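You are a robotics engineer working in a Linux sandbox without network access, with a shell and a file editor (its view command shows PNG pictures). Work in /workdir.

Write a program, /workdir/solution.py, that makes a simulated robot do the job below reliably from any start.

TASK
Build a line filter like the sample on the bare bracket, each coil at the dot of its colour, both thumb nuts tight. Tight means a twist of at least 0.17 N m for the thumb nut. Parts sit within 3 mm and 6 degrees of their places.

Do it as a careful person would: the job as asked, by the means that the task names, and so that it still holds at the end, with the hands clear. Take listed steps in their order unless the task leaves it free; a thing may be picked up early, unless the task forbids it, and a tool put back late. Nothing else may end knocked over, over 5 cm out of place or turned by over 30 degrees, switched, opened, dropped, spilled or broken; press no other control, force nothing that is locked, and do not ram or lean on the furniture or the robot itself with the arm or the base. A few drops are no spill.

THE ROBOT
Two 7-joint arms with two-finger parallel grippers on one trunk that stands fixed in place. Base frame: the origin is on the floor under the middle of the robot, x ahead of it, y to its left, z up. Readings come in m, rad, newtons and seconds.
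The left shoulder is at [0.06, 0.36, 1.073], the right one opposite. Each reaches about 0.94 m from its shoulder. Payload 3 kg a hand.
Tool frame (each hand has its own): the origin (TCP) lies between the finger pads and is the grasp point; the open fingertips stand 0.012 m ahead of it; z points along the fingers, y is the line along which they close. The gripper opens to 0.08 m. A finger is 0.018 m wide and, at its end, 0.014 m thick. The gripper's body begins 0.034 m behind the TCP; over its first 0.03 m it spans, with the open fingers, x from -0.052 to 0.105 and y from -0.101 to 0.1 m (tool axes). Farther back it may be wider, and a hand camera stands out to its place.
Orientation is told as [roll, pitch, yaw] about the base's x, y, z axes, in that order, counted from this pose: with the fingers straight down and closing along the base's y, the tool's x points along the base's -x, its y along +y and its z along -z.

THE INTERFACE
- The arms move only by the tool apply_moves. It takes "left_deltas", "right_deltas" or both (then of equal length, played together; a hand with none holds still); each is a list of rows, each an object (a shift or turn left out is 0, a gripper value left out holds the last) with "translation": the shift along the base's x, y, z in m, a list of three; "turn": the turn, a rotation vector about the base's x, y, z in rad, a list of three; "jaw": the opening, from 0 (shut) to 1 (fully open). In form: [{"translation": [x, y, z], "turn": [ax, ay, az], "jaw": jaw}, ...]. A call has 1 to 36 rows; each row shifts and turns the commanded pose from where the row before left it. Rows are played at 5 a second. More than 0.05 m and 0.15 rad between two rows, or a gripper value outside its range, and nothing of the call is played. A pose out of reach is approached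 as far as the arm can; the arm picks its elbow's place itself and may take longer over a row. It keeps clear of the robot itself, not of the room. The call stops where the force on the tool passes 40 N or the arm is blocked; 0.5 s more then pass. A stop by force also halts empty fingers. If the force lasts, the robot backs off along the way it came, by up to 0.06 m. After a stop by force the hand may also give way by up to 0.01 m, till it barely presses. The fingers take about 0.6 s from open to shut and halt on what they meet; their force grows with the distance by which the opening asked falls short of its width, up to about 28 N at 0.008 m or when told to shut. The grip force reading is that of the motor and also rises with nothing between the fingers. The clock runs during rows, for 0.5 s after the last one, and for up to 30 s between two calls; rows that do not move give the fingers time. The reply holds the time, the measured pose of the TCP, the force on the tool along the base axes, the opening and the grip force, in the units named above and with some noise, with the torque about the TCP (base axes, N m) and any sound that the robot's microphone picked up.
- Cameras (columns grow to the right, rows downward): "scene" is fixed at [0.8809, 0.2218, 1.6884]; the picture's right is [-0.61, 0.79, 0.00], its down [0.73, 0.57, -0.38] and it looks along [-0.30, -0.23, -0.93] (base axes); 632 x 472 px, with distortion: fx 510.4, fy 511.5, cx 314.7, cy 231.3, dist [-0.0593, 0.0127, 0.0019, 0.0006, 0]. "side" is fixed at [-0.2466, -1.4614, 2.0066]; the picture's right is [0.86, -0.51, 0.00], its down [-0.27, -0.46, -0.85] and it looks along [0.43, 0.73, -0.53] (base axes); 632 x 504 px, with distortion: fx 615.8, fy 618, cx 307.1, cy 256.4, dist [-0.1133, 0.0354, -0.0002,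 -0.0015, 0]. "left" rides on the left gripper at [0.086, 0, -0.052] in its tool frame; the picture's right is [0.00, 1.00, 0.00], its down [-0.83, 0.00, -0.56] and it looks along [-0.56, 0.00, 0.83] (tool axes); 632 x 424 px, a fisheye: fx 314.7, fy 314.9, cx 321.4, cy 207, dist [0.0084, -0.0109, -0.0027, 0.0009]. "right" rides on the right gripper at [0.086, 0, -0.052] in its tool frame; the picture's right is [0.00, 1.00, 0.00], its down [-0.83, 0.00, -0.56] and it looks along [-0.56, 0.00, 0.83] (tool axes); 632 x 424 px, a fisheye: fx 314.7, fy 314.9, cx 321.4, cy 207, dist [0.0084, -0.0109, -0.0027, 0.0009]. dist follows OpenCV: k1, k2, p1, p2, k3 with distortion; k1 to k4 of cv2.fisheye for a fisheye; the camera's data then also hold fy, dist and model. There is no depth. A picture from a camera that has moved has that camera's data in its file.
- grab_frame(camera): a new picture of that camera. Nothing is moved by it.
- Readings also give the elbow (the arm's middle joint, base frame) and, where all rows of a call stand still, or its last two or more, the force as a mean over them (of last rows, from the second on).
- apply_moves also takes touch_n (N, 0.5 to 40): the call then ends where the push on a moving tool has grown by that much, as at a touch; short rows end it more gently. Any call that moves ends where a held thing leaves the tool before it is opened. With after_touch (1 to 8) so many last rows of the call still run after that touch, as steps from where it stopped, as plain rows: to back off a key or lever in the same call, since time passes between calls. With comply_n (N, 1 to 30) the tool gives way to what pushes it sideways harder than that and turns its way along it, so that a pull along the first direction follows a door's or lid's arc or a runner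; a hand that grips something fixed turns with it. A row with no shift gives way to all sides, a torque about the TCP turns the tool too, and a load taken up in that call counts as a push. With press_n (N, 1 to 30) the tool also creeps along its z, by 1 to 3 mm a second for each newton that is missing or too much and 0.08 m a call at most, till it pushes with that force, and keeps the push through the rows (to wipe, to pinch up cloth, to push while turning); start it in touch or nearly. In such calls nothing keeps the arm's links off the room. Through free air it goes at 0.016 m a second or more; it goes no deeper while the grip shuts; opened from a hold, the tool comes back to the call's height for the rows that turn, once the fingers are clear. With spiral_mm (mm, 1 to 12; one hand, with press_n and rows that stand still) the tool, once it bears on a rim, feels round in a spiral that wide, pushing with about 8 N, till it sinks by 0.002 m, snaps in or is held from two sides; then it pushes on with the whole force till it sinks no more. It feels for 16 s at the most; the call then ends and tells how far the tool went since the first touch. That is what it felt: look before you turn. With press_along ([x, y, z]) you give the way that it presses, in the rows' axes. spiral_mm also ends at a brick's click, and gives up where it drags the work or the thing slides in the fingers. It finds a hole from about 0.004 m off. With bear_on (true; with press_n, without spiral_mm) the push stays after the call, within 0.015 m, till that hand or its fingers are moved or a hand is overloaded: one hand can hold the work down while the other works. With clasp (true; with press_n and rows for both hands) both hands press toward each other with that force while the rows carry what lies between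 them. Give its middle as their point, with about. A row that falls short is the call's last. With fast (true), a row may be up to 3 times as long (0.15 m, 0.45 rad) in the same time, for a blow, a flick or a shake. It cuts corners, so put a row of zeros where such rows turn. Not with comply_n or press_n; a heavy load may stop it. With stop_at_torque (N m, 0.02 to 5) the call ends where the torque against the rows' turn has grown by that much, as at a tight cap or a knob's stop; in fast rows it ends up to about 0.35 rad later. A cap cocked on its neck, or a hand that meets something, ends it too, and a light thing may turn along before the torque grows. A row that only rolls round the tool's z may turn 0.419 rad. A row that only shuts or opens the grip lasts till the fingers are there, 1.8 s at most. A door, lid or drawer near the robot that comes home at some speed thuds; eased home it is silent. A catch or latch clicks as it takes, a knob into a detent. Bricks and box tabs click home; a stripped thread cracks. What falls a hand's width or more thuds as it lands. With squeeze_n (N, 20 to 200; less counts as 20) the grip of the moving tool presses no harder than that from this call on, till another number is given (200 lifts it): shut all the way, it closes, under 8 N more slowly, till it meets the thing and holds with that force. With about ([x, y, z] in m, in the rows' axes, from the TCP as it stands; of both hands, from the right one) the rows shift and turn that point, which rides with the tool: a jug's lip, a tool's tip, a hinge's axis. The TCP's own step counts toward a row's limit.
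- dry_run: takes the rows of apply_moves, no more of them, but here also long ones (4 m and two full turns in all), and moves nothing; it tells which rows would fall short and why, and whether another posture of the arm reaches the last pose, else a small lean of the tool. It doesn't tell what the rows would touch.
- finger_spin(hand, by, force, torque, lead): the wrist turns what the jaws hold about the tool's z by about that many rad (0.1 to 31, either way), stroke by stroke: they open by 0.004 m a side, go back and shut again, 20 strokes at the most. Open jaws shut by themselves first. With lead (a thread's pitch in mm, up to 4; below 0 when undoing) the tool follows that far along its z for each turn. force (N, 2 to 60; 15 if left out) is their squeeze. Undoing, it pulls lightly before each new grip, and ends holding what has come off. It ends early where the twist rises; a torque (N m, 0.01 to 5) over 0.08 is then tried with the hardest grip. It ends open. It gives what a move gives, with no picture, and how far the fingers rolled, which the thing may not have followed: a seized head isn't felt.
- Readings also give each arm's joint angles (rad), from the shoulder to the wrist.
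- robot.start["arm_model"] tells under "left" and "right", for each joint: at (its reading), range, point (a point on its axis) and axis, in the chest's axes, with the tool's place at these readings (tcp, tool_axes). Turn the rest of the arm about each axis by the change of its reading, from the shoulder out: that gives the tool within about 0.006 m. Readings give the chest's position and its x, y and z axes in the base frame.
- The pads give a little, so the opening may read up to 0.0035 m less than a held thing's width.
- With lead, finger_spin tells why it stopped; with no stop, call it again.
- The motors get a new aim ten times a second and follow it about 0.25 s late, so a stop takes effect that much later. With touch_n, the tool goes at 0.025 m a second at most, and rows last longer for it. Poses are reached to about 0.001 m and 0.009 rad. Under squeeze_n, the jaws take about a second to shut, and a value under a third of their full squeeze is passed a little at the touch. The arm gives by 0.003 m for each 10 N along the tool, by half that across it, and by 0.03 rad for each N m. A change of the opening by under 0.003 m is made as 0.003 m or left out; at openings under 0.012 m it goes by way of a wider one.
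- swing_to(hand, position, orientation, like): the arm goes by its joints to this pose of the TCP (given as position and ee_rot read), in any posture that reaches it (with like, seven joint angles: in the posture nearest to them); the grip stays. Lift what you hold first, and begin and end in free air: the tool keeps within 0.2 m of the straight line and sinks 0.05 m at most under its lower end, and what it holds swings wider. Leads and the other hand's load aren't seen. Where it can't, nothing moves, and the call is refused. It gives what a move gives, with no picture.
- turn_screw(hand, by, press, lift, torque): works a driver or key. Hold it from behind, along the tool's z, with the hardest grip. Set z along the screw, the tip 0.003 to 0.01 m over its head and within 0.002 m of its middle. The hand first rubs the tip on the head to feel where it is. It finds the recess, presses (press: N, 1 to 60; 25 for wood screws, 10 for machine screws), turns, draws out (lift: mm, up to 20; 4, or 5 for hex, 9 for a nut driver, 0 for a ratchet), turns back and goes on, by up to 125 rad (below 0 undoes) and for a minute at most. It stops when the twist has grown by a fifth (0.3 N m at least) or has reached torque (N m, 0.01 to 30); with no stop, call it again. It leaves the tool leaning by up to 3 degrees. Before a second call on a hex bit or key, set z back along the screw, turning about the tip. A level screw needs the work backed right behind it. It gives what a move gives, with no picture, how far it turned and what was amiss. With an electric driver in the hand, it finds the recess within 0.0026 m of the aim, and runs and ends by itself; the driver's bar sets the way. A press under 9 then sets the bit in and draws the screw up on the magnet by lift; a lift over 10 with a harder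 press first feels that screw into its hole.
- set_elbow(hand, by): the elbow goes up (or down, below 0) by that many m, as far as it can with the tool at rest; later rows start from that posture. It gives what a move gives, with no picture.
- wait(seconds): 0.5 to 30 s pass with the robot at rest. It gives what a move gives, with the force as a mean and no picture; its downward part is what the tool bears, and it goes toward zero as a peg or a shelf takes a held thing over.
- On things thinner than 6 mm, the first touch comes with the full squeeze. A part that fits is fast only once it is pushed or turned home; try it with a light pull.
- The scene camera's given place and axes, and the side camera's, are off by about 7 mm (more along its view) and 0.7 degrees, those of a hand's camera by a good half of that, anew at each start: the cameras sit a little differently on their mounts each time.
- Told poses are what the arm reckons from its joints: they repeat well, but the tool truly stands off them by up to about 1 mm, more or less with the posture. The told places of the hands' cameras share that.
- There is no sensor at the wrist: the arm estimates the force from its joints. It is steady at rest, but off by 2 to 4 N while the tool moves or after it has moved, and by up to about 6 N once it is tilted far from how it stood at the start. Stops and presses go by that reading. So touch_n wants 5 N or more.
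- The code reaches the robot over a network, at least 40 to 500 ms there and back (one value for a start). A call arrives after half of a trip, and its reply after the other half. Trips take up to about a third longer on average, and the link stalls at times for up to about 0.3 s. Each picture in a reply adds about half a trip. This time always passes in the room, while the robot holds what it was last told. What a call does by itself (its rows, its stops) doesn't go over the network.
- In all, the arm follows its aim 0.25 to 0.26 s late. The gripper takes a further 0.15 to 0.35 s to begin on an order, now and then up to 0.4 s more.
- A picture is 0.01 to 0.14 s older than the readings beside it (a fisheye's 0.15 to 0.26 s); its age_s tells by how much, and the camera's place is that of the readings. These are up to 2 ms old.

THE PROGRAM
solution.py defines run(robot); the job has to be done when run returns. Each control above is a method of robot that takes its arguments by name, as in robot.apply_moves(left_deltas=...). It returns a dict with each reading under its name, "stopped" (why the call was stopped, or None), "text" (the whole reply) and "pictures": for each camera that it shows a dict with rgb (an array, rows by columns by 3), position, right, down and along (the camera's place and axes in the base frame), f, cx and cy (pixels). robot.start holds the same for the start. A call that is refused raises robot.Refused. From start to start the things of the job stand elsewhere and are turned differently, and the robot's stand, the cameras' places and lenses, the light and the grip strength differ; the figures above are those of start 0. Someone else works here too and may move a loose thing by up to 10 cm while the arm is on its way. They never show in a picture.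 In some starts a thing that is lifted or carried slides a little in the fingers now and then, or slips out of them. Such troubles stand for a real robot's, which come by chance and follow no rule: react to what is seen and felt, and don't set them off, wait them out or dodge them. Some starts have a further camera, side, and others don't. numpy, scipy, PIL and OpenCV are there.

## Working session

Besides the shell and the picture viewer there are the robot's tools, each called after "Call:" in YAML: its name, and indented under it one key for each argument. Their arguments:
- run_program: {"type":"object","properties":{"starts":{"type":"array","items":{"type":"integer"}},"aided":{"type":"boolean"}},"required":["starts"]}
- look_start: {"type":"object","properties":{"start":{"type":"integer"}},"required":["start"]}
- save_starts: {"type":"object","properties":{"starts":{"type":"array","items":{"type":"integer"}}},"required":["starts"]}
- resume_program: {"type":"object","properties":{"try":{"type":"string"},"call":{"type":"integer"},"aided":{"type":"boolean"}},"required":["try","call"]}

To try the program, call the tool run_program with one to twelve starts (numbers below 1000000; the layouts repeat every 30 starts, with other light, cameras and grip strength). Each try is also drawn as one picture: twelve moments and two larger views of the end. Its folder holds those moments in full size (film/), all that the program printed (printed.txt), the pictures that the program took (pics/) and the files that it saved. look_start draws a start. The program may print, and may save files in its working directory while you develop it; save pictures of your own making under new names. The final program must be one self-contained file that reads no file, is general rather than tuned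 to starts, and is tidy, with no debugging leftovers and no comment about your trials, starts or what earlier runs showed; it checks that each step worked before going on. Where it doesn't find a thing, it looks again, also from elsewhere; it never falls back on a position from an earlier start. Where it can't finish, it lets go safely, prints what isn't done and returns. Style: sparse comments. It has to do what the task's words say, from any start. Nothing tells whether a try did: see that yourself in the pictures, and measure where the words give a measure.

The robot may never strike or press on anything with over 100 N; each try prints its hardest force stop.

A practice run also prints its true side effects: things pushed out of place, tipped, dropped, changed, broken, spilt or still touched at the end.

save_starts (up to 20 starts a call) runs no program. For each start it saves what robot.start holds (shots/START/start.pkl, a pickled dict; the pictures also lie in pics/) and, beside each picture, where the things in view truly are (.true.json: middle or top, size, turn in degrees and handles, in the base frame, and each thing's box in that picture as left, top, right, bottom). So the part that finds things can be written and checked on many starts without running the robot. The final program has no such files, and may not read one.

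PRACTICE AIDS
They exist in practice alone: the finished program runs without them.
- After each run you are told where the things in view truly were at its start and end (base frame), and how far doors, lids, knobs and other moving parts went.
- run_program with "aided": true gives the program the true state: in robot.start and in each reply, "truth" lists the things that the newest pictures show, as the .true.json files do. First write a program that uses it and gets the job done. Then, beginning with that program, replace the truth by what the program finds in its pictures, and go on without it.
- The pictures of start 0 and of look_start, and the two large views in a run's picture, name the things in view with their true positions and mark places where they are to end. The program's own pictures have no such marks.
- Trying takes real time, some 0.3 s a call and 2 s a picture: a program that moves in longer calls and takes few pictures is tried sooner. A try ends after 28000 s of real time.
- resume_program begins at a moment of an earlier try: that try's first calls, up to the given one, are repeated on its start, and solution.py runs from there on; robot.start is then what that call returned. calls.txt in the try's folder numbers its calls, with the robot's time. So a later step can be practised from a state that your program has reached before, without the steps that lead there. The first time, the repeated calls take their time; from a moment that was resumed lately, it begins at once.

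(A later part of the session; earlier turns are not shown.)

```bash
cd /workdir/dev; cat src/30* src/35*
```

```text
# ---------------------------------------------------------------- pictures

CAMERA = pose([0.0863, 0, -0.052], Rotation.from_euler('ZYX', [np.pi / 2, 0, -0.5967]).as_matrix())


class View:
    """A fisheye picture from a hand, with that hand's pose and opening."""

    def __init__(self, picture, tcp, gap, mount):
        self.rgb = picture['rgb']
        self.focal = np.array([picture['f'], picture['fy']])
        self.centre = np.array([picture['cx'], picture['cy']])
        self.lens = np.r_[picture['dist'][::-1], 1]
        axes = np.array([picture['right'], picture['down'], picture['along']]).T
        self.tool = pose(tcp, Rotation.from_matrix(axes).as_matrix() @ CAMERA[:3, :3].T)
        middle = self.rgb[40:300:4, 140:500:4].reshape(-1, 3)
        self.white = np.median(middle[middle[:, 1] >= np.median(middle[:, 1])], 0)
        self.gap = gap
        self.fingers = finger_shape(gap)
        self.fields = {}
        self.set_mount(mount)

    def set_mount(self, mount):
        camera = self.tool @ CAMERA @ pose(mount[:3], mount[3:6])
        self.eye, self.axes = camera[:3, 3], camera[:3, :3]

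    def project(self, points):
        q = (points - self.eye) @ self.axes
        r = np.hypot(q[..., 0], q[..., 1]) + 1e-12
        angle = np.arctan2(r, q[..., 2])
        bent = angle * np.polyval(self.lens, np.minimum(angle * angle, 2.2))
        return q[..., :2] * (bent / r)[..., None] * self.focal + self.centre

    def on_level(self, pixels, z):
        d = (pixels - self.centre) / self.focal
        angle = r = norm(d, axis=-1) + 1e-12
        for _ in range(4):
            angle = r / np.polyval(self.lens, angle * angle)
        ray = np.c_[d * (np.sin(angle) / r)[:, None], np.cos(angle)] @ self.axes.T
        return self.eye + ray * ((z - self.eye[2]) / ray[:, 2])[:, None]

    def inside(self, pixels):
        u, v = pixels[..., 0], pixels[..., 1]
        rows, columns = self.rgb.shape[:2]
        return ((u > 4) & (u < columns - 5) & (v > 4) & (v < rows - 40)
                & (norm(pixels - self.centre, axis=-1) < 310))

    def sees(self, points, others=()):
        """Which points are in the picture and not behind the fingers or other things."""
        seen = self.inside(self.project(points))
        for shape, T in [(self.fingers, self.tool), *others]:
            back = inv(T)
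            seen[seen] = ~shape.hides(apply(back, points[seen]), apply(back, self.eye), 0.2 * MM)
        return seen

    def laid_flat(self, grid):
        """The picture as it falls on a grid of points, and which of them it shows well."""
        fingers = np.zeros(self.rgb.shape[:2], np.uint8)
        for u, v in self.project(apply(self.tool, self.fingers.skin)):
            cv2.circle(fingers, (int(u), int(v)), 12, 1, -1)
        pixels = self.project(grid)
        seen = self.inside(pixels) & (sample(fingers, pixels, cv2.INTER_NEAREST) == 0)
        return sample(self.rgb, pixels, cv2.INTER_LINEAR), seen & (norm(grid - self.eye, axis=2) < 0.48)

    def colours(self, points):
        """The colours at these points, relative to the bench's."""
        u, v = np.rint(self.project(points)).astype(int).T
        return self.rgb[v, u] / self.white

    def edges(self, shape, T, others=()):
        """The edge points of a shape in view, with their pixels and their directions there."""
        eye = apply(inv(T), self.eye)
        edges = shape.outline(eye)
        edges = edges[~shape.hides(edges[:, :3], eye)]
        edges = edges[self.sees(apply(T, edges[:, :3]), others)]
        points = apply(T, edges[:, :3])
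        pixels = self.project(points)
        along = self.project(points + 0.1 * MM * edges[:, 3:] @ T[:3, :3].T) - pixels
        return points, pixels, along / (norm(along, axis=1)[:, None] + 1e-12)

    def field(self, blur):
        if blur not in self.fields:
            self.fields[blur] = cv2.GaussianBlur(edge_field(self.rgb), (0, 0), blur)
        return self.fields[blur]

    def support(self, pixels, along, blur):
        """How strongly the picture shows an edge of that direction at each pixel."""
        field = self.field(blur)
        u = np.rint(pixels[..., 0]).astype(int).clip(0, field.shape[1] - 1)
        v = np.rint(pixels[..., 1]).astype(int).clip(0, field.shape[0] - 1)
        found = field[v, u]
        return (found[..., 0] * (along[:, 1] ** 2 - along[:, 0] ** 2)
                - found[..., 1] * 2 * along[:, 0] * along[:, 1])

    def nearest_edges(self, pixels, along, within):
        """For each pixel: the normal, the offset of the picture's edge along it, a weight, the bright side."""
        normal = np.stack([-along[:, 1], along[:, 0]], 1)
        steps = np.arange(-np.ceil(2.5 * within) - 1, np.ceil(2.5 * within) + 1.1, 0.5)
        light = cv2.GaussianBlur(self.rgb.astype(np.float32) ** 2, (0, 0), 0.6)
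        profile = sum(sample(light, pixels[:, None] + k * along[:, None] + steps[:, None] * normal[:, None])
                      for k in (-1.2, 0, 1.2)) / 3
        slope = (profile[:, 2:] - profile[:, :-2]) / (2 * np.sqrt(abs(profile).mean(1, keepdims=True) + 100))
        rise = norm(slope, axis=2)
        low, mid, high = rise[:, :-2], rise[:, 1:-1], rise[:, 2:]
        merit = ((mid > low) & (mid >= high)) * np.sqrt(mid) * np.exp(-0.5 * (steps[2:-2] / within) ** 2)
        best = np.arange(len(pixels)), merit.argmax(1)
        low, mid, high = low[best], mid[best], high[best]
        offset = steps[2:-2][best[1]] + 0.5 * np.clip((low - high) / (2 * (low + high - 2 * mid) - 1e-9), -1, 1)
        weight = np.clip((mid - 3) / 15, 0, 1) * (merit.max(1) > 0)
        return normal, offset, weight, np.sign(slope[:, 1:-1][best].sum(1))


def sample(image, pixels, how=cv2.INTER_CUBIC):
    return cv2.remap(image, pixels.astype(np.float32), None, how, borderMode=cv2.BORDER_REPLICATE)


def edge_field(rgb):
    """Edge strength from 0 to 1, as a vector at twice the angle of the gradient."""
    image = cv2.GaussianBlur(np.log(rgb.astype(np.float32) + 60), (0, 0), 0.8)
    gx, gy = (cv2.Sobel(image, -1, k, 1 - k, scale=1 / 8) for k in (1, 0))
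    xx, yy, xy = (gx * gx).sum(2), (gy * gy).sum(2), (gx * gy).sum(2)
    return np.dstack([xx - yy, 2 * xy]) / (xx + yy + 0.035 ** 2)[..., None]


def edge_score(views, shape, T, others=()):
    """Mean support for the shape's edges at this pose, and how many edge points were in view."""
    found = np.concatenate([view.support(*view.edges(shape, T, others)[1:], 0.6) for view in views])
    return (float(found.mean()) if len(found) else 0.0), len(found)


def pixel_rates(view, points, pixels, frame):
    """Pixel shifts for the three shifts and three turns of the frame."""
    axes = frame[:3, :3].T
    moves = [np.broadcast_to(a, points.shape) for a in axes] + [np.cross(a, points - frame[:3, 3]) for a in axes]
    return np.stack([(view.project(points + 1e-5 * m) - pixels) / 1e-5 for m in moves], 2)


def nudged(T, frame, by):
    return frame @ pose(by[:3], by[3:]) @ inv(frame) @ T


def search(views, shape, T, frame, span, others=()):
    """The pose with the best edge support within span (three shifts, three turns of the frame)."""
    span = np.array(span, float)
    for _ in range(5):
        seen = [(view, *view.edges(shape, T, others)) for view in views]
        seen = [(view, pixels, along, pixel_rates(view, points, pixels, frame))
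                for view, points, pixels, along in seen if len(points)]
        if not seen:
            break
        speed = np.sqrt((np.concatenate([s[3] for s in seen]) ** 2).sum(1).mean(0)) + 1e-9
        stride = max(1.0, (speed * span).max() / 8)
        counts = np.ceil(speed * span / stride).astype(int)
        trials = np.array(list(itertools.product(*[np.arange(-n, n + 1) for n in counts]))) * span / counts.clip(1)
        blur = max(1.0, round(0.7 * stride))
        score = sum(view.support(pixels + np.einsum('nuk,tk->tnu', rates, trials, optimize=True), along, blur).sum(1)
                    for view, pixels, along, rates in seen)
        best = trials[score.argmax()]
        T = nudged(T, frame, best)
        frame = shifted(frame, frame[:3, :3] @ best[:3])
        if stride <= 1:
            break
        span = np.minimum(span, 2.5 * stride / speed) * 0.9
    return T


def refine(views, shape, T, frame, spread, others=()):
    """Least-squares fit to the pictures' edges; spread is how far the pose may be off along the frame's axes."""
    spread = np.r_[spread, 0.25]
    x = np.zeros(7)
    for within in (2.0, 1.4, 1.0, 1.0):
        rates, offsets, weights = [], [], []
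        for view in views:
            points, pixels, along = view.edges(shape, nudged(T, frame, (x * spread)[:6]), others)
            if len(points):
                normal, offset, weight, bright = view.nearest_edges(pixels, along, within)
                moves = np.einsum('nu,nuk->nk', normal, pixel_rates(view, points, pixels, frame))
                rates.append(np.c_[moves, bright] * spread)
                offsets.append(offset - bright * x[6] * spread[6])
                weights.append(weight)
        if not rates:
            break
        rates, offsets, weights = np.vstack(rates), np.hstack(offsets), np.hstack(weights)
        step = np.zeros(7)
        for _ in range(8):
            w = weights / (1 + ((offsets - rates @ step) / (0.7 * within)) ** 2) ** 2
            step = np.linalg.solve(rates.T @ (rates * w[:, None]) + np.eye(7), rates.T @ (w * offsets) - x)
        x += step
    return nudged(T, frame, (x * spread)[:6])


# ---------------------------------------------------------------- the camera's place on its hand

def level_grid(corner, size, step, z):
    x, y = (c + step * np.arange(int(s / step)) for c, s in zip(corner, size))
    return np.stack([*np.meshgrid(x, y, indexing='ij'), np.full((len(x), len(y)), z)], -1)


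def bench_matches(views, middle, step, slack):
    """Pixel pairs that show the same spot of the bench's grain, for each pair of views."""
    grid = level_grid(np.subtract(middle, 0.19), (0.38, 0.38), step, BENCH)
    half, maps = round(0.013 / step), []
    for view in views:
        pixels = view.project(grid)
        grey = sample(view.rgb.astype(np.float32).mean(2), pixels)
        usable = view.inside(pixels) & (pixels[..., 1] < 295)
        usable &= (grey > 0.6 * np.percentile(grey[usable], 75)) & (grey < 253)
        grey = np.log(np.maximum(grey, 5))
        maps.append((cv2.GaussianBlur(grey, (0, 0), 1) - cv2.GaussianBlur(grey, (0, 0), 5),
                     cv2.erode(usable.astype(np.uint8), np.ones((2 * half + 5,) * 2))))
    pairs, wide = [], half + slack
    for a, b in itertools.combinations(range(len(views)), 2):
        here, there = [], []
        for i, j in itertools.product(range(wide, len(grid) - wide, half + 2), repeat=2):
            if not (maps[a][1][i, j] and maps[b][1][i, j]):
                continue
            r = cv2.matchTemplate(maps[b][0][i - wide:i + wide + 1, j - wide:j + wide + 1],
                                  maps[a][0][i - half:i + half + 1, j - half:j + half + 1], cv2.TM_CCOEFF_NORMED)
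            _, peak, _, (n, m) = cv2.minMaxLoc(r)
            if peak > 0.55 and 0 < min(m, n) and max(m, n) < 2 * slack:
                fine = [(lo - hi) / (2 * (lo + hi - 2 * peak) - 1e-9)
                        for lo, hi in ((r[m - 1, n], r[m + 1, n]), (r[m, n - 1], r[m, n + 1]))]
                here.append(grid[i, j])
                there.append(grid[i, j] + step * np.array([m + fine[0] - slack, n + fine[1] - slack, 0]))
        if len(here) > 5:
            pairs.append((views[a], views[a].project(np.array(here)), views[b], views[b].project(np.array(there))))
    return pairs


def calibrate(views, portrait, middle):
    """The mount's error and the bench's height, from the bench's grain and the pads in portrait."""
    def misfit(x, pairs, pads=None):
        for view in (*views, portrait):
            view.set_mount(x)
        errors = [x / [0.01, 0.01, 0.01, 0.02, 0.02, 0.02, 0.002]]
        for a, here, b, there in pairs:
            apart = a.on_level(here, BENCH + x[6]) - b.on_level(there, BENCH + x[6])
            errors.append(apart[:, :2].ravel() / MM * min(1, np.sqrt(8 / len(here))))
        if pads:
            points, found, normal, weight = pads
            errors.append(((portrait.project(points) - found) * normal).sum(1) * weight * 1.5)
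        return np.concatenate(errors)

    def solve(x, *args):
        x = least_squares(misfit, x, loss='cauchy', f_scale=0.5, x_scale=MM, args=args).x
        misfit(x, *args)
        return x

    x = solve(np.zeros(7), bench_matches(views, middle, 1.0 * MM, 26))
    pairs = bench_matches(views, middle, 0.7 * MM, 10)
    shape = pad_shape(portrait.gap)
    portrait.fingers = Shape()
    guess = search([portrait], shape, portrait.tool, pose(portrait.tool[:3, 3], portrait.axes),
                   [6 * MM, 6 * MM, 12 * MM, 0, 0, 0])
    x[:3] -= (guess - portrait.tool)[:3, 3] @ portrait.axes
    misfit(x, pairs)
    for within in (2.5, 1.5, 1.0):
        points, pixels, along = portrait.edges(shape, portrait.tool)
        normal, offset, weight, _ = portrait.nearest_edges(pixels, along, within)
        x = solve(x, pairs, (points, pixels + normal * offset[:, None], normal, weight))
    good = len(pairs) >= 2 and edge_score([portrait], shape, portrait.tool)[0] > 0.5
    return x[:6], BENCH + x[6], good


# ---------------------------------------------------------------- finding things

def looks_like(tone, colours):
    """Which colours, relative to the bench's own, fit the tone."""
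    r, g, b = colours.T
    return {'red': (r > 1.4 * g) & (b > 0.75 * g), 'green': (g > 1.15 * r) & (g > 0.9 * b),
            'iron': (g < 0.72) & (r < 1.4 * g) & (r > 0.8 * g) & (b < 1.35 * g),
            'board': (g < 0.8) & (r > 1.08 * g), 'brass': (b < 0.8 * r) & (r < 1.8 * g) & (r > 0.3),
            'steel': (g > 0.3) & (r < 1.25 * g) & (b > 0.85 * g)}[tone]


def tone_score(views, shape, T, others=()):
    """The share of the shape's coloured faces that shows its colour."""
    shares = []
    for tone in set(shape.tones) - {''}:
        points, fits = shape.skin[shape.tones == tone], []
        for view in views:
            front = apply(T, points[~shape.hides(points, apply(inv(T), view.eye))])
            fits += [looks_like(tone, view.colours(front[view.sees(front, others)]))]
        shares.append(np.concatenate(fits).sum() / (sum(map(len, fits)) + 1))
    return np.mean(shares)


class Overview:
    """Views of the whole bench, laid flat at any height and searched for outlines."""
    CORNER, SIZE, STEP = (0.48, -0.38), (0.54, 1.0), 2 * MM

    def __init__(self, groups):
        self.groups = groups
        self.views = [view for group in groups for view in group]
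        self.grid = level_grid(self.CORNER, self.SIZE, self.STEP, BENCH)
        self.spectra = {}

    def spectrum(self, level):
        if level not in self.spectra:
            fine = level_grid(np.subtract(self.CORNER, self.STEP / 4), self.SIZE, self.STEP / 2, BENCH + level * MM)
            total, weight = 0, 0.5
            for view in self.views:
                rgb, seen = view.laid_flat(fine)
                total = total + edge_field(rgb) * seen[..., None]
                weight = weight + seen
            field = cv2.GaussianBlur(np.float32(total / weight[..., None]), (0, 0), 1)
            field = cv2.resize(field, self.grid.shape[1::-1], interpolation=cv2.INTER_AREA)
            self.spectra[level] = fft2(field[..., 0] + 1j * field[..., 1])
        return self.spectra[level]

    def candidates(self, shape, rest, period, count):
        """Poses of the shape, lying as in rest, at which its upper edges match best."""
        points, along = apply(rest, shape.edges[:, :3]), shape.edges[:, 3:] @ rest[:3, :3].T
        upper = ~shape.hides(apply(inv(rest), points + 0.8 * MM * Z), apply(inv(rest), 50 * Z), 0.5 * MM)
        upper &= abs(along[:, 2]) < 0.1
        points, along = points[upper], along[upper]
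        levels = np.rint(points[:, 2] / (3 * MM)) * 3
        best, best_yaw = np.zeros((2, *self.grid.shape[:2]))
        for yaw in np.arange(0, period, 1.4 * self.STEP / norm(points[:, :2], axis=1).max()):
            spots = (points[:, 0] + 1j * points[:, 1]) * np.exp(1j * yaw) / self.STEP
            facing = ((along[:, 0] - 1j * along[:, 1]) * np.exp(-1j * yaw)) ** 2
            total = 0
            for level in set(levels):
                here, stamp = levels == level, np.zeros(best.shape, np.complex64)
                np.add.at(stamp, (np.rint(spots.real[here]).astype(int), np.rint(spots.imag[here]).astype(int)), facing[here])
                total = total + self.spectrum(level) * fft2(stamp).conj()
            score = ifft2(total).real
            best_yaw[score > best] = yaw
            best = np.maximum(best, score)
        peaks = np.argwhere((best == maximum_filter(best, 11)) & (best > 0))
        peaks = peaks[np.argsort(-best[tuple(peaks.T)])[:count]]
        return [pose(self.grid[i, j], best_yaw[i, j] * Z) @ rest for i, j in peaks]

    def bare(self):
        """Where two views agree on the bench's grain."""
        def blur(image, sigma):
            return cv2.GaussianBlur(np.float32(image), (0, 0), sigma)

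        fine = level_grid(self.CORNER, self.SIZE, 1.25 * MM, BENCH)
        match = np.zeros(fine.shape[:2], np.float32)
        for group in self.groups:
            grains = []
            for view in group:
                rgb, seen = view.laid_flat(fine)
                grey = np.log(rgb.mean(2) + 20)
                grain = blur(grey, 0.9) - blur(grey, 4)
                seen &= rgb[..., 1] > view.white[1] / 2
                grains.append(seen * grain / np.sqrt(blur(grain ** 2, 3) + 0.004 ** 2))
            for a, b in itertools.combinations(grains, 2):
                match = np.maximum(match, blur(a * b, 5))
        return cv2.resize(match, self.grid.shape[1::-1], interpolation=cv2.INTER_AREA) > 0.35

    def confirm(self, thing, T, others):
        """Fits the thing near T; returns how well its edges and colours match, and the pose."""
        views = min(self.groups, key=lambda group: np.mean([norm(view.eye - T[:3, 3]) for view in group]))
        turn = 0.06 * (not thing.spins(T))
        T = search(views, thing.shape, T, thing.frame(T), [3 * MM, 3 * MM, 0, 0, 0, turn], others)
        T = refine(views, thing.shape, T, thing.frame(T), [2 * MM, 2 * MM, 0.3 * MM, 1e-4, 1e-4, 0.03], others)
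        score, count = edge_score(views, thing.shape, T, others)
        tone = tone_score(views, thing.shape, T, others) / (0.15 if 'coil' in thing.name else 0.6)
        return score * min(1, count / 60) * min(1, tone), T

    def dot_contrast(self, T, others):
        """How much redder the spot of the dot at +x is than that at -x, on a bracket at T."""
        redness = []
        for x in (LEG_X, -LEG_X):
            points = apply(T, np.c_[ring(3, x, DOT_Y, 8), np.full(8, 14)] * MM)
            r, g, _ = np.vstack([view.colours(points[view.sees(points, others)]) for view in self.views]).T
            redness.append(np.median((r - g) / (r + g + 0.01)) if len(r) else np.nan)
        return np.nan_to_num(redness[0] - redness[1])
```

```bash
cd /workdir/dev; cat src/40* src/50*
```

```text
# ---------------------------------------------------------------- the hands

OPEN = 0.08
ARM_LENGTH = 0.719


def box_skin(*spans):
    """Points on the faces of a box given by its three spans in mm."""
    grid = np.stack(np.meshgrid(*[np.linspace(a, b, int((b - a) / 6) + 2) for a, b in spans]), -1).reshape(-1, 3)
    return np.unique(grid[((grid == grid.min(0)) | (grid == grid.max(0))).any(1)], axis=0) * MM


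PAD = box_skin((-9, 9), (0, 14), (-7, 12))
SHANK = np.vstack([box_skin((-10.5, 10.5), (6, 21), (-16, -7)), box_skin((-10.5, 10.5), (6, 27), (-36, -16))])
HOUSING = np.vstack([box_skin((-24, 24), (-102, 102), (-70, -34)), box_skin((-53, -47), (-19, 19), (-85, -45)),
                     box_skin((101, 107), (-18, 18), (-85, -49)), box_skin((-55, 55), (-55, 55), (-135, -105)),
                     *[box_skin((x, x), (-y, y), (z, z)) for end in ((-53, 19, -45), (107, 18, -49))
                       for x, y, z in np.linspace((24 * np.sign(end[0]), 102, -34), end, abs(end[0]) // 7)]])
FOREARM = np.array([(x, y, -70 * np.sqrt(1 - (y / 110) ** 2 - (min(x, 0) / 110) ** 2))
                    for x in range(-48, 200, 8) for y in range(-96, 97, 8)]) * MM


def pads(gap):
    return np.vstack([(PAD + gap / 2 * Y) * [1, k, 1] for k in (-1, 1)])


class Hand:
    def __init__(self, robot, side):
        self.robot, self.side = robot, side
        self.sign = 1 if side == 'left' else -1
        self.shoulder = np.add(robot.start['chest position'], robot.start['arm_model'][side]['point'][0])
        self.rest = pose([0.42, 0.5 * self.sign, 1.0], DOWN)
        self.mount, self.bench, self.calibrated = np.zeros(6), BENCH, False
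        self.aim = None
        self.load = self.held = None
        self.read(robot.start)

    def read(self, reply):
        turn = Rotation.from_euler('xyz', reply[self.side + '_ee_rot']).as_matrix() @ DOWN
        self.T = pose(reply[self.side + '_position'], turn)
        self.gap = reply[self.side + '_finger_gap']
        self.twist = reply[self.side + '_moment'][2]
        if self.aim is None or reply['stopped'] or not self.is_at(self.aim, 2.5 * MM, 0.02):
            self.aim = self.T
        return reply

    def is_at(self, T, near=3 * MM, angle=0.03):
        return norm(self.T[:3, 3] - T[:3, 3]) < near and norm(rotvec(self.T @ inv(T))) < angle

    def wrist_middle(self, T):
        """The heading at which the last joint stands in the middle of its range."""
        reach = T[:3, 3] - 0.207 * T[:3, 2] - self.shoulder
        return np.arctan2(reach[1], reach[0]) - self.sign * np.pi / 4

    def wrist(self, T):
        """Where the forearm ends."""
        point = T[:3, 3] - 0.207 * T[:3, 2]
        inward = np.cross(T[:3, 2], np.cross(self.shoulder - point, T[:3, 2]))
        return point + 0.088 * inward / norm(inward)

    def spare(self, T):
        """How much arm length (m) and wrist turn (rad) is left over at this pose."""
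        return (ARM_LENGTH - norm(self.wrist(T) - self.shoulder),
                2.86 - abs(wrap(heading_and_lean(T)[0] - self.wrist_middle(T))))

    def reaches(self, T):
        length, turn = self.spare(T)
        outward = (T[:2, 3] - self.shoulder[:2]) / norm(T[:2, 3] - self.shoulder[:2])
        return length > 4 * MM and turn > 0.25 and T[:2, 2] @ outward > -0.3

    def hull(self, T, gap):
        """Points on the gripper and the forearm, all but the pads lowered by a margin."""
        shanks = [(SHANK + gap / 2 * Y) * [1, k, 1] for k in (-1, 1)]
        wrist = self.wrist(T)
        along = (self.shoulder - wrist) / norm(self.shoulder - wrist)
        forearm = wrist + FOREARM @ [along, np.cross(Z, along), Z]
        rest = np.vstack([apply(T, np.vstack([*shanks, HOUSING])), forearm])
        return np.vstack([apply(T, pads(gap)), rest - 2.5 * MM * Z])

    def between(self, start, end, stride=0.04):
        """Poses from start to end that turn the wrist the way its range allows."""
        (h0, lean0), (h1, lean1) = heading_and_lean(start), heading_and_lean(end)
        if abs(wrap(h1 - h0)) < 0.2:
            h1 = h0 + wrap(h1 - h0)
        else:
            h0, h1 = (m + wrap(h - m) for h, m in ((h0, self.wrist_middle(start)), (h1, self.wrist_middle(end))))
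        way = end[:3, 3] - start[:3, 3]
        count = int(max(norm(way) / stride, (abs(h1 - h0) + norm(lean1 - lean0)) / 0.14)) + 1
        return [pose(start[:3, 3] + t * way, tool_axes(h0 + t * (h1 - h0), lean0 + t * (lean1 - lean0)))
                for t in np.arange(1, count + 1) / count]

    def play(self, rows, **options):
        """Plays the rows; returns why they were stopped, or None."""
        for first in range(0, len(rows), 36):
            reply = self.robot.apply_moves(**{self.side + '_deltas': rows[first:first + 36]}, **options)
            if reply['stopped']:
                break
        self.read(reply)
        if self.load and self.gap < 6 * MM:
            lost, self.load = self.load, None
            raise Trouble(f'the {lost.name} slipped out of the fingers')
        return reply['stopped']

    def move(self, *stations, stride=0.04, jaw=None, **options):
        poses = [T for a, b in zip([self.aim, *stations], stations) for T in self.between(a, b, stride)]
        rows = [{'translation': (b - a)[:3, 3].tolist(), 'turn': rotvec(b @ inv(a)).tolist()}
                for a, b in zip([self.aim, *poses], poses)]
        if jaw is not None:
            rows[0]['jaw'] = min(jaw / OPEN, 1.0)
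        self.aim = poses[-1]
        return self.play(rows, **options)

    def go(self, *stations, **options):
        stopped = self.move(*stations, **options)
        if not stopped and not self.is_at(stations[-1]):
            stopped = self.move(stations[-1], stride=0.01)
        if stopped or not self.is_at(stations[-1], 5 * MM, 0.05):
            raise Trouble(f'the {self.side} hand did not get through')

    def ease(self, T, stride=5 * MM):
        """Goes gently to T, where nothing should be in the way."""
        for _ in range(2):
            self.move(T, stride=stride, touch_n=9)
            if self.is_at(T):
                return
        raise Trouble(f'something is in the way of the {self.side} hand')

    def set_jaw(self, gap):
        self.play([{'jaw': min(gap / OPEN, 1.0)}])

    def settle(self, T, points, near):
        """Nudges the hand until points that ride with it (tool frame) lie level within near of where T has them."""
        for attempt in range(6):
            errors = apply(T, points) - apply(self.T, points)
            if norm(errors[:, :2], axis=1).max() < near * (1 + attempt / 5):
                break
            turn = rotvec(T @ inv(self.T))
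            turn *= 0.7 * (abs(turn) > [0.007, 0.007, 0.003])
            shift = 0.7 * errors.mean(0) - np.cross(turn, self.T[:3, :3] @ np.mean(points, 0))
            aim = pose(self.aim[:3, 3] + shift, Rotation.from_rotvec(turn).as_matrix() @ self.aim[:3, :3])
            self.move(shifted(aim, 2 * MM * Z), aim)

    def look(self):
        self.read(self.robot.wait(seconds=0.5))
        picture = self.robot.grab_frame(camera=self.side)['pictures'][self.side]
        return View(picture, self.T[:3, 3], self.gap, self.mount)


def camera_on(target, distance, heading, pitch):
    """The tool pose that has the target in the middle of the picture."""
    camera = pose(turn=tool_axes(heading, pitch * np.array([-np.sin(heading), np.cos(heading), 0]))) @ CAMERA
    return pose(np.array(target) - distance * camera[:3, 2], camera[:3, :3]) @ inv(CAMERA)


# ---------------------------------------------------------------- choosing how to move a thing

Grip = namedtuple('Grip', 'cost hand tool width take opening')
Transfer = namedtuple('Transfer', 'cost grip goal', defaults=(np.inf, None, None))
Drag = namedtuple('Drag', 'cost hand start gap way', defaults=(np.inf, None, None, None, None))
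LEANS = np.arange(-55, 56, 5) * DEG
TILTS = np.array([0, 2, 4, 8, 12, 16, 20]) * DEG
PAD_FACE = np.array([(x, 0, z) for x in range(-8, 9, 2) for z in range(-6, 12, 2)]) * MM


class Room:
    """How high things stand on the bench, with their outlines widened by a tight, a fair and a wide margin."""
    CORNER, CELL, CELLS = np.array([0.4, -0.6]), 1.5 * MM, np.array([480, 880])

    def __init__(self, clouds):
        points = np.vstack([np.zeros((0, 3)), *clouds])
        heights = np.full(self.CELLS, BENCH, np.float32)
        np.maximum.at(heights, self.cell(points), points[:, 2])
        self.heights = np.dstack([cv2.dilate(heights, cv2.getStructuringElement(cv2.MORPH_ELLIPSE, (n, n)))
                                  for n in (5, 11, 19)])

    def cell(self, points):
        return tuple(np.rint((points[:, :2] - self.CORNER) / self.CELL).astype(int).clip(0, self.CELLS - 1).T)

    def gaps(self, points):
        """How far each point could sink, for each of the three margins."""
        return points[:, 2:] - self.heights[self.cell(points)]

    def headroom(self, points):
        return self.gaps(points).min(0)

    def cost(self, hand, T, gap):
        """How cramped or stretched the hand is at T; infinite where it does not fit."""
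        if lean_of(T) > 1.1 or not (hand.reaches(T) and hand.reaches(shifted(T, 0.04 * Z))):
            return np.inf
        tight, fair, wide = self.headroom(hand.hull(T, gap)) < 0.9 * MM
        length, turn = hand.spare(T)
        return np.inf if tight else fair + 0.4 * wide + max(0, 1 - length / 0.03) + max(0, 1 - turn / 0.8)


def release(grip):
    return min(grip.width + 7 * MM, OPEN)


def lifted_clear(tool, gap):
    return shifted(tool, max(0, BENCH + 1.3 * MM - apply(tool, pads(gap))[:, 2].min()) * Z)


def grips_on(thing, T, hands, leans):
    """The grips that suit a thing lying as at T, wherever that is."""
    grips, itself = [], Room([thing.cloud(T)])
    for (point, axis, width), side, lean in itertools.product(thing.grips, (1, -1), leans):
        closing = side * T[:3, :3] @ axis
        if abs(closing[2]) > 0.2:
            continue
        tool = pose(apply(T, point), tool_axes(np.arctan2(-closing[0], closing[1]), lean * closing))
        tool, opening = lifted_clear(tool, width), min(width + 12 * MM, OPEN)
        contact = min(thing.shape.contains(apply(inv(T) @ tool, PAD_FACE + k * (width / 2 - 1.5 * MM) * Y)).mean()
                      for k in (-1, 1))
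        lever = norm((tool[:3, 3] - apply(T, thing.middle))[:2])
        if contact > 0.1 and itself.headroom(hands[0].hull(tool, opening))[0] > 0:
            cost = abs(lean) / 0.2 + lever / 0.03 + 4 * max(0, 0.4 - contact)
            grips += [Grip(cost, hand, inv(T) @ tool, width, inv(T) @ tool, opening) for hand in hands]
    return grips


def stretched(grip, T, top):
    """The grip with the hand nearer its shoulder: tilted, or wide open so that the far finger rakes the thing in."""
    tool = T @ grip.tool
    inward = tool[:3, 1] * np.sign(tool[:3, 1] @ (grip.hand.shoulder - tool[:3, 3]))
    for tilt, rake in sorted(itertools.product(TILTS, (0, 1)), key=lambda way: way[0] / 0.06 + 1.5 * way[1]):
        needed = min(grip.width + 12 * MM + 0.04 * tilt, OPEN)
        opening = OPEN if rake else needed
        take = pose(tool[:3, 3] + (opening - needed) / 2 * inward,
                    Rotation.from_rotvec(tilt * np.cross(Z, inward)).as_matrix() @ tool[:3, :3])
        take = lifted_clear(take, opening)
        far_tip = apply(take, pads(opening)).reshape(2, -1, 3)[..., 2].min(1).max()
        if far_tip < top - 3.5 * MM and not (rake and top > BENCH + 0.03):
            yield grip._replace(cost=grip.cost + tilt / 0.06 + 1.5 * rake, take=inv(T) @ take, opening=opening)


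def usable(grips, T, room, top=None):
    """Those of the grips that can take their thing from pose T, best first."""
    found = []
    for grip in grips:
        near = top and grip.hand.spare(T @ grip.tool)[0] > -0.06
        for way in stretched(grip, T, top) if near else [grip]:
            cost = room.cost(way.hand, T @ way.take, way.opening)
            if np.isfinite(cost):
                found.append(way._replace(cost=way.cost + cost))
                break
    return sorted(found, key=lambda grip: grip.cost)


def best_transfer(grips, goals, room, limit=np.inf, steepest=1.1):
    """The best way, if any costs less than limit, to set a thing down at one of the goals."""
    best = Transfer(limit)
    for grip in grips:
        if grip.cost >= best.cost:
            break
        for goal in goals:
            tool = goal @ grip.tool
            if lean_of(tool) < steepest:
                cost = grip.cost + lean_of(tool) / 0.4 + room.cost(grip.hand, tool, release(grip))
                if cost < best.cost:
                    best = Transfer(cost, grip, goal)
    return best if best.grip else Transfer()


def stands_free(thing, T, room, margin=2):
    return room.headroom(thing.cloud(T))[margin] > -3 * MM


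def best_grips(thing, hands, room, leans=LEANS):
    return usable(grips_on(thing, thing.T, hands, leans), thing.T, room, thing.cloud()[:, 2].max())


def onward_grips(thing, T, goals, hands, room):
    """The upright grips that take a thing lying as at T to one of its goals, with the cost of that."""
    ways = [best_transfer([grip], goals, room, steepest=0.3) for grip in grips_on(thing, T, hands, [0])]
    return [way.grip._replace(cost=way.cost) for way in ways if way.grip]


def best_layover(thing, grips, rest, onward, spots, room):
    """The best way to set a thing down on a free spot, lying as in rest, ready for one of the onward grips."""
    best = Transfer()
    if not (grips and onward):
        return best
    least = grips[0].cost + min(grip.cost for grip in onward)
    for tried, spot in enumerate(spots):
        far = norm(spot[:2] - thing.T[:2, 3]) / 0.2
        if best.cost < least + far + tried / 8:
            break
        for yaw in np.arange(0, 15 if thing.spins(rest) else 180, 22.5) * DEG:
            T = thing.laid(pose(turn=yaw * Z) @ rest, spot)
            for second in usable(onward, T, room)[:1] if stands_free(thing, T, room) else ():
                level = [T @ S for S in thing.twins]
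                if rest[2, 2] < 0.9:
                    level.append(thing.laid(pose(turn=np.pi * Z) @ T, spot))
                first = best_transfer(grips[:80], level, room, best.cost - second.cost - far)
                if first.grip:
                    best = first._replace(cost=first.cost + second.cost + far)
    return best


def best_drag(thing, hands, room):
    """The best way to slide a flat thing nearer under a fingertip, to where it can be gripped."""
    best, grips = Drag(), grips_on(thing, thing.T, hands, LEANS[7:-7:2])
    top = np.r_[apply(thing.T, thing.middle)[:2], thing.cloud()[:, 2].max()]
    for hand in hands if top[2] < BENCH + 0.016 else ():
        out, starts = np.arctan2(*(top - hand.shoulder)[1::-1]), []
        styles = [(OPEN, lean, heading) for lean in (0, 2, 4, 6, 7) for heading in (75, 90, 105, 255, 270, 285)]
        styles += [(0, lean, heading) for lean in range(10, 41, 5) for heading in range(0, 360, 30)]
        for (gap, lean, heading), along in itertools.product(styles, (0, -0.025, 0.025, -0.05, 0.05)):
            T = pose(turn=tool_axes(out + heading * DEG, lean * DEG * np.array([np.sin(out), -np.cos(out), 0])))
            tips = apply(T, pads(gap))
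            if gap:
                tips = tips[tips[:, :2] @ [np.cos(out), np.sin(out)] > 0]
            T = shifted(T, top + along * thing.T[:3, 0] - tips[tips[:, 2] < tips[:, 2].min() + 0.3 * MM].mean(0))
            if abs(along) < thing.shape.skin[:, 0].max() - 8 * MM:
                starts.append((room.cost(hand, T, gap) + abs(along) / 0.025, T, gap))
        starts = sorted((start for start in starts if np.isfinite(start[0])), key=lambda start: start[0])[:20]
        for aside, length in itertools.product((0, -0.5, 0.5, -1, 1), (0.02, 0.04, 0.06, 0.09)) if starts else ():
            way = -length * np.array([np.cos(out + aside), np.sin(out + aside), 0])
            steps = np.linspace(0, way, 5)[1:]
            if all(stands_free(thing, shifted(thing.T, step), room, 0) for step in steps):
                for grip in usable(grips, shifted(thing.T, way), room, top[2])[:1]:
                    for cost, T, gap in starts:
                        cost += grip.cost + length / 0.06
                        if cost < best.cost:
                            cost += max(room.cost(hand, shifted(T, step), gap) for step in steps)
                            best = min(best, Drag(cost, hand, T, gap, way), key=lambda drag: drag.cost)
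    return best
```

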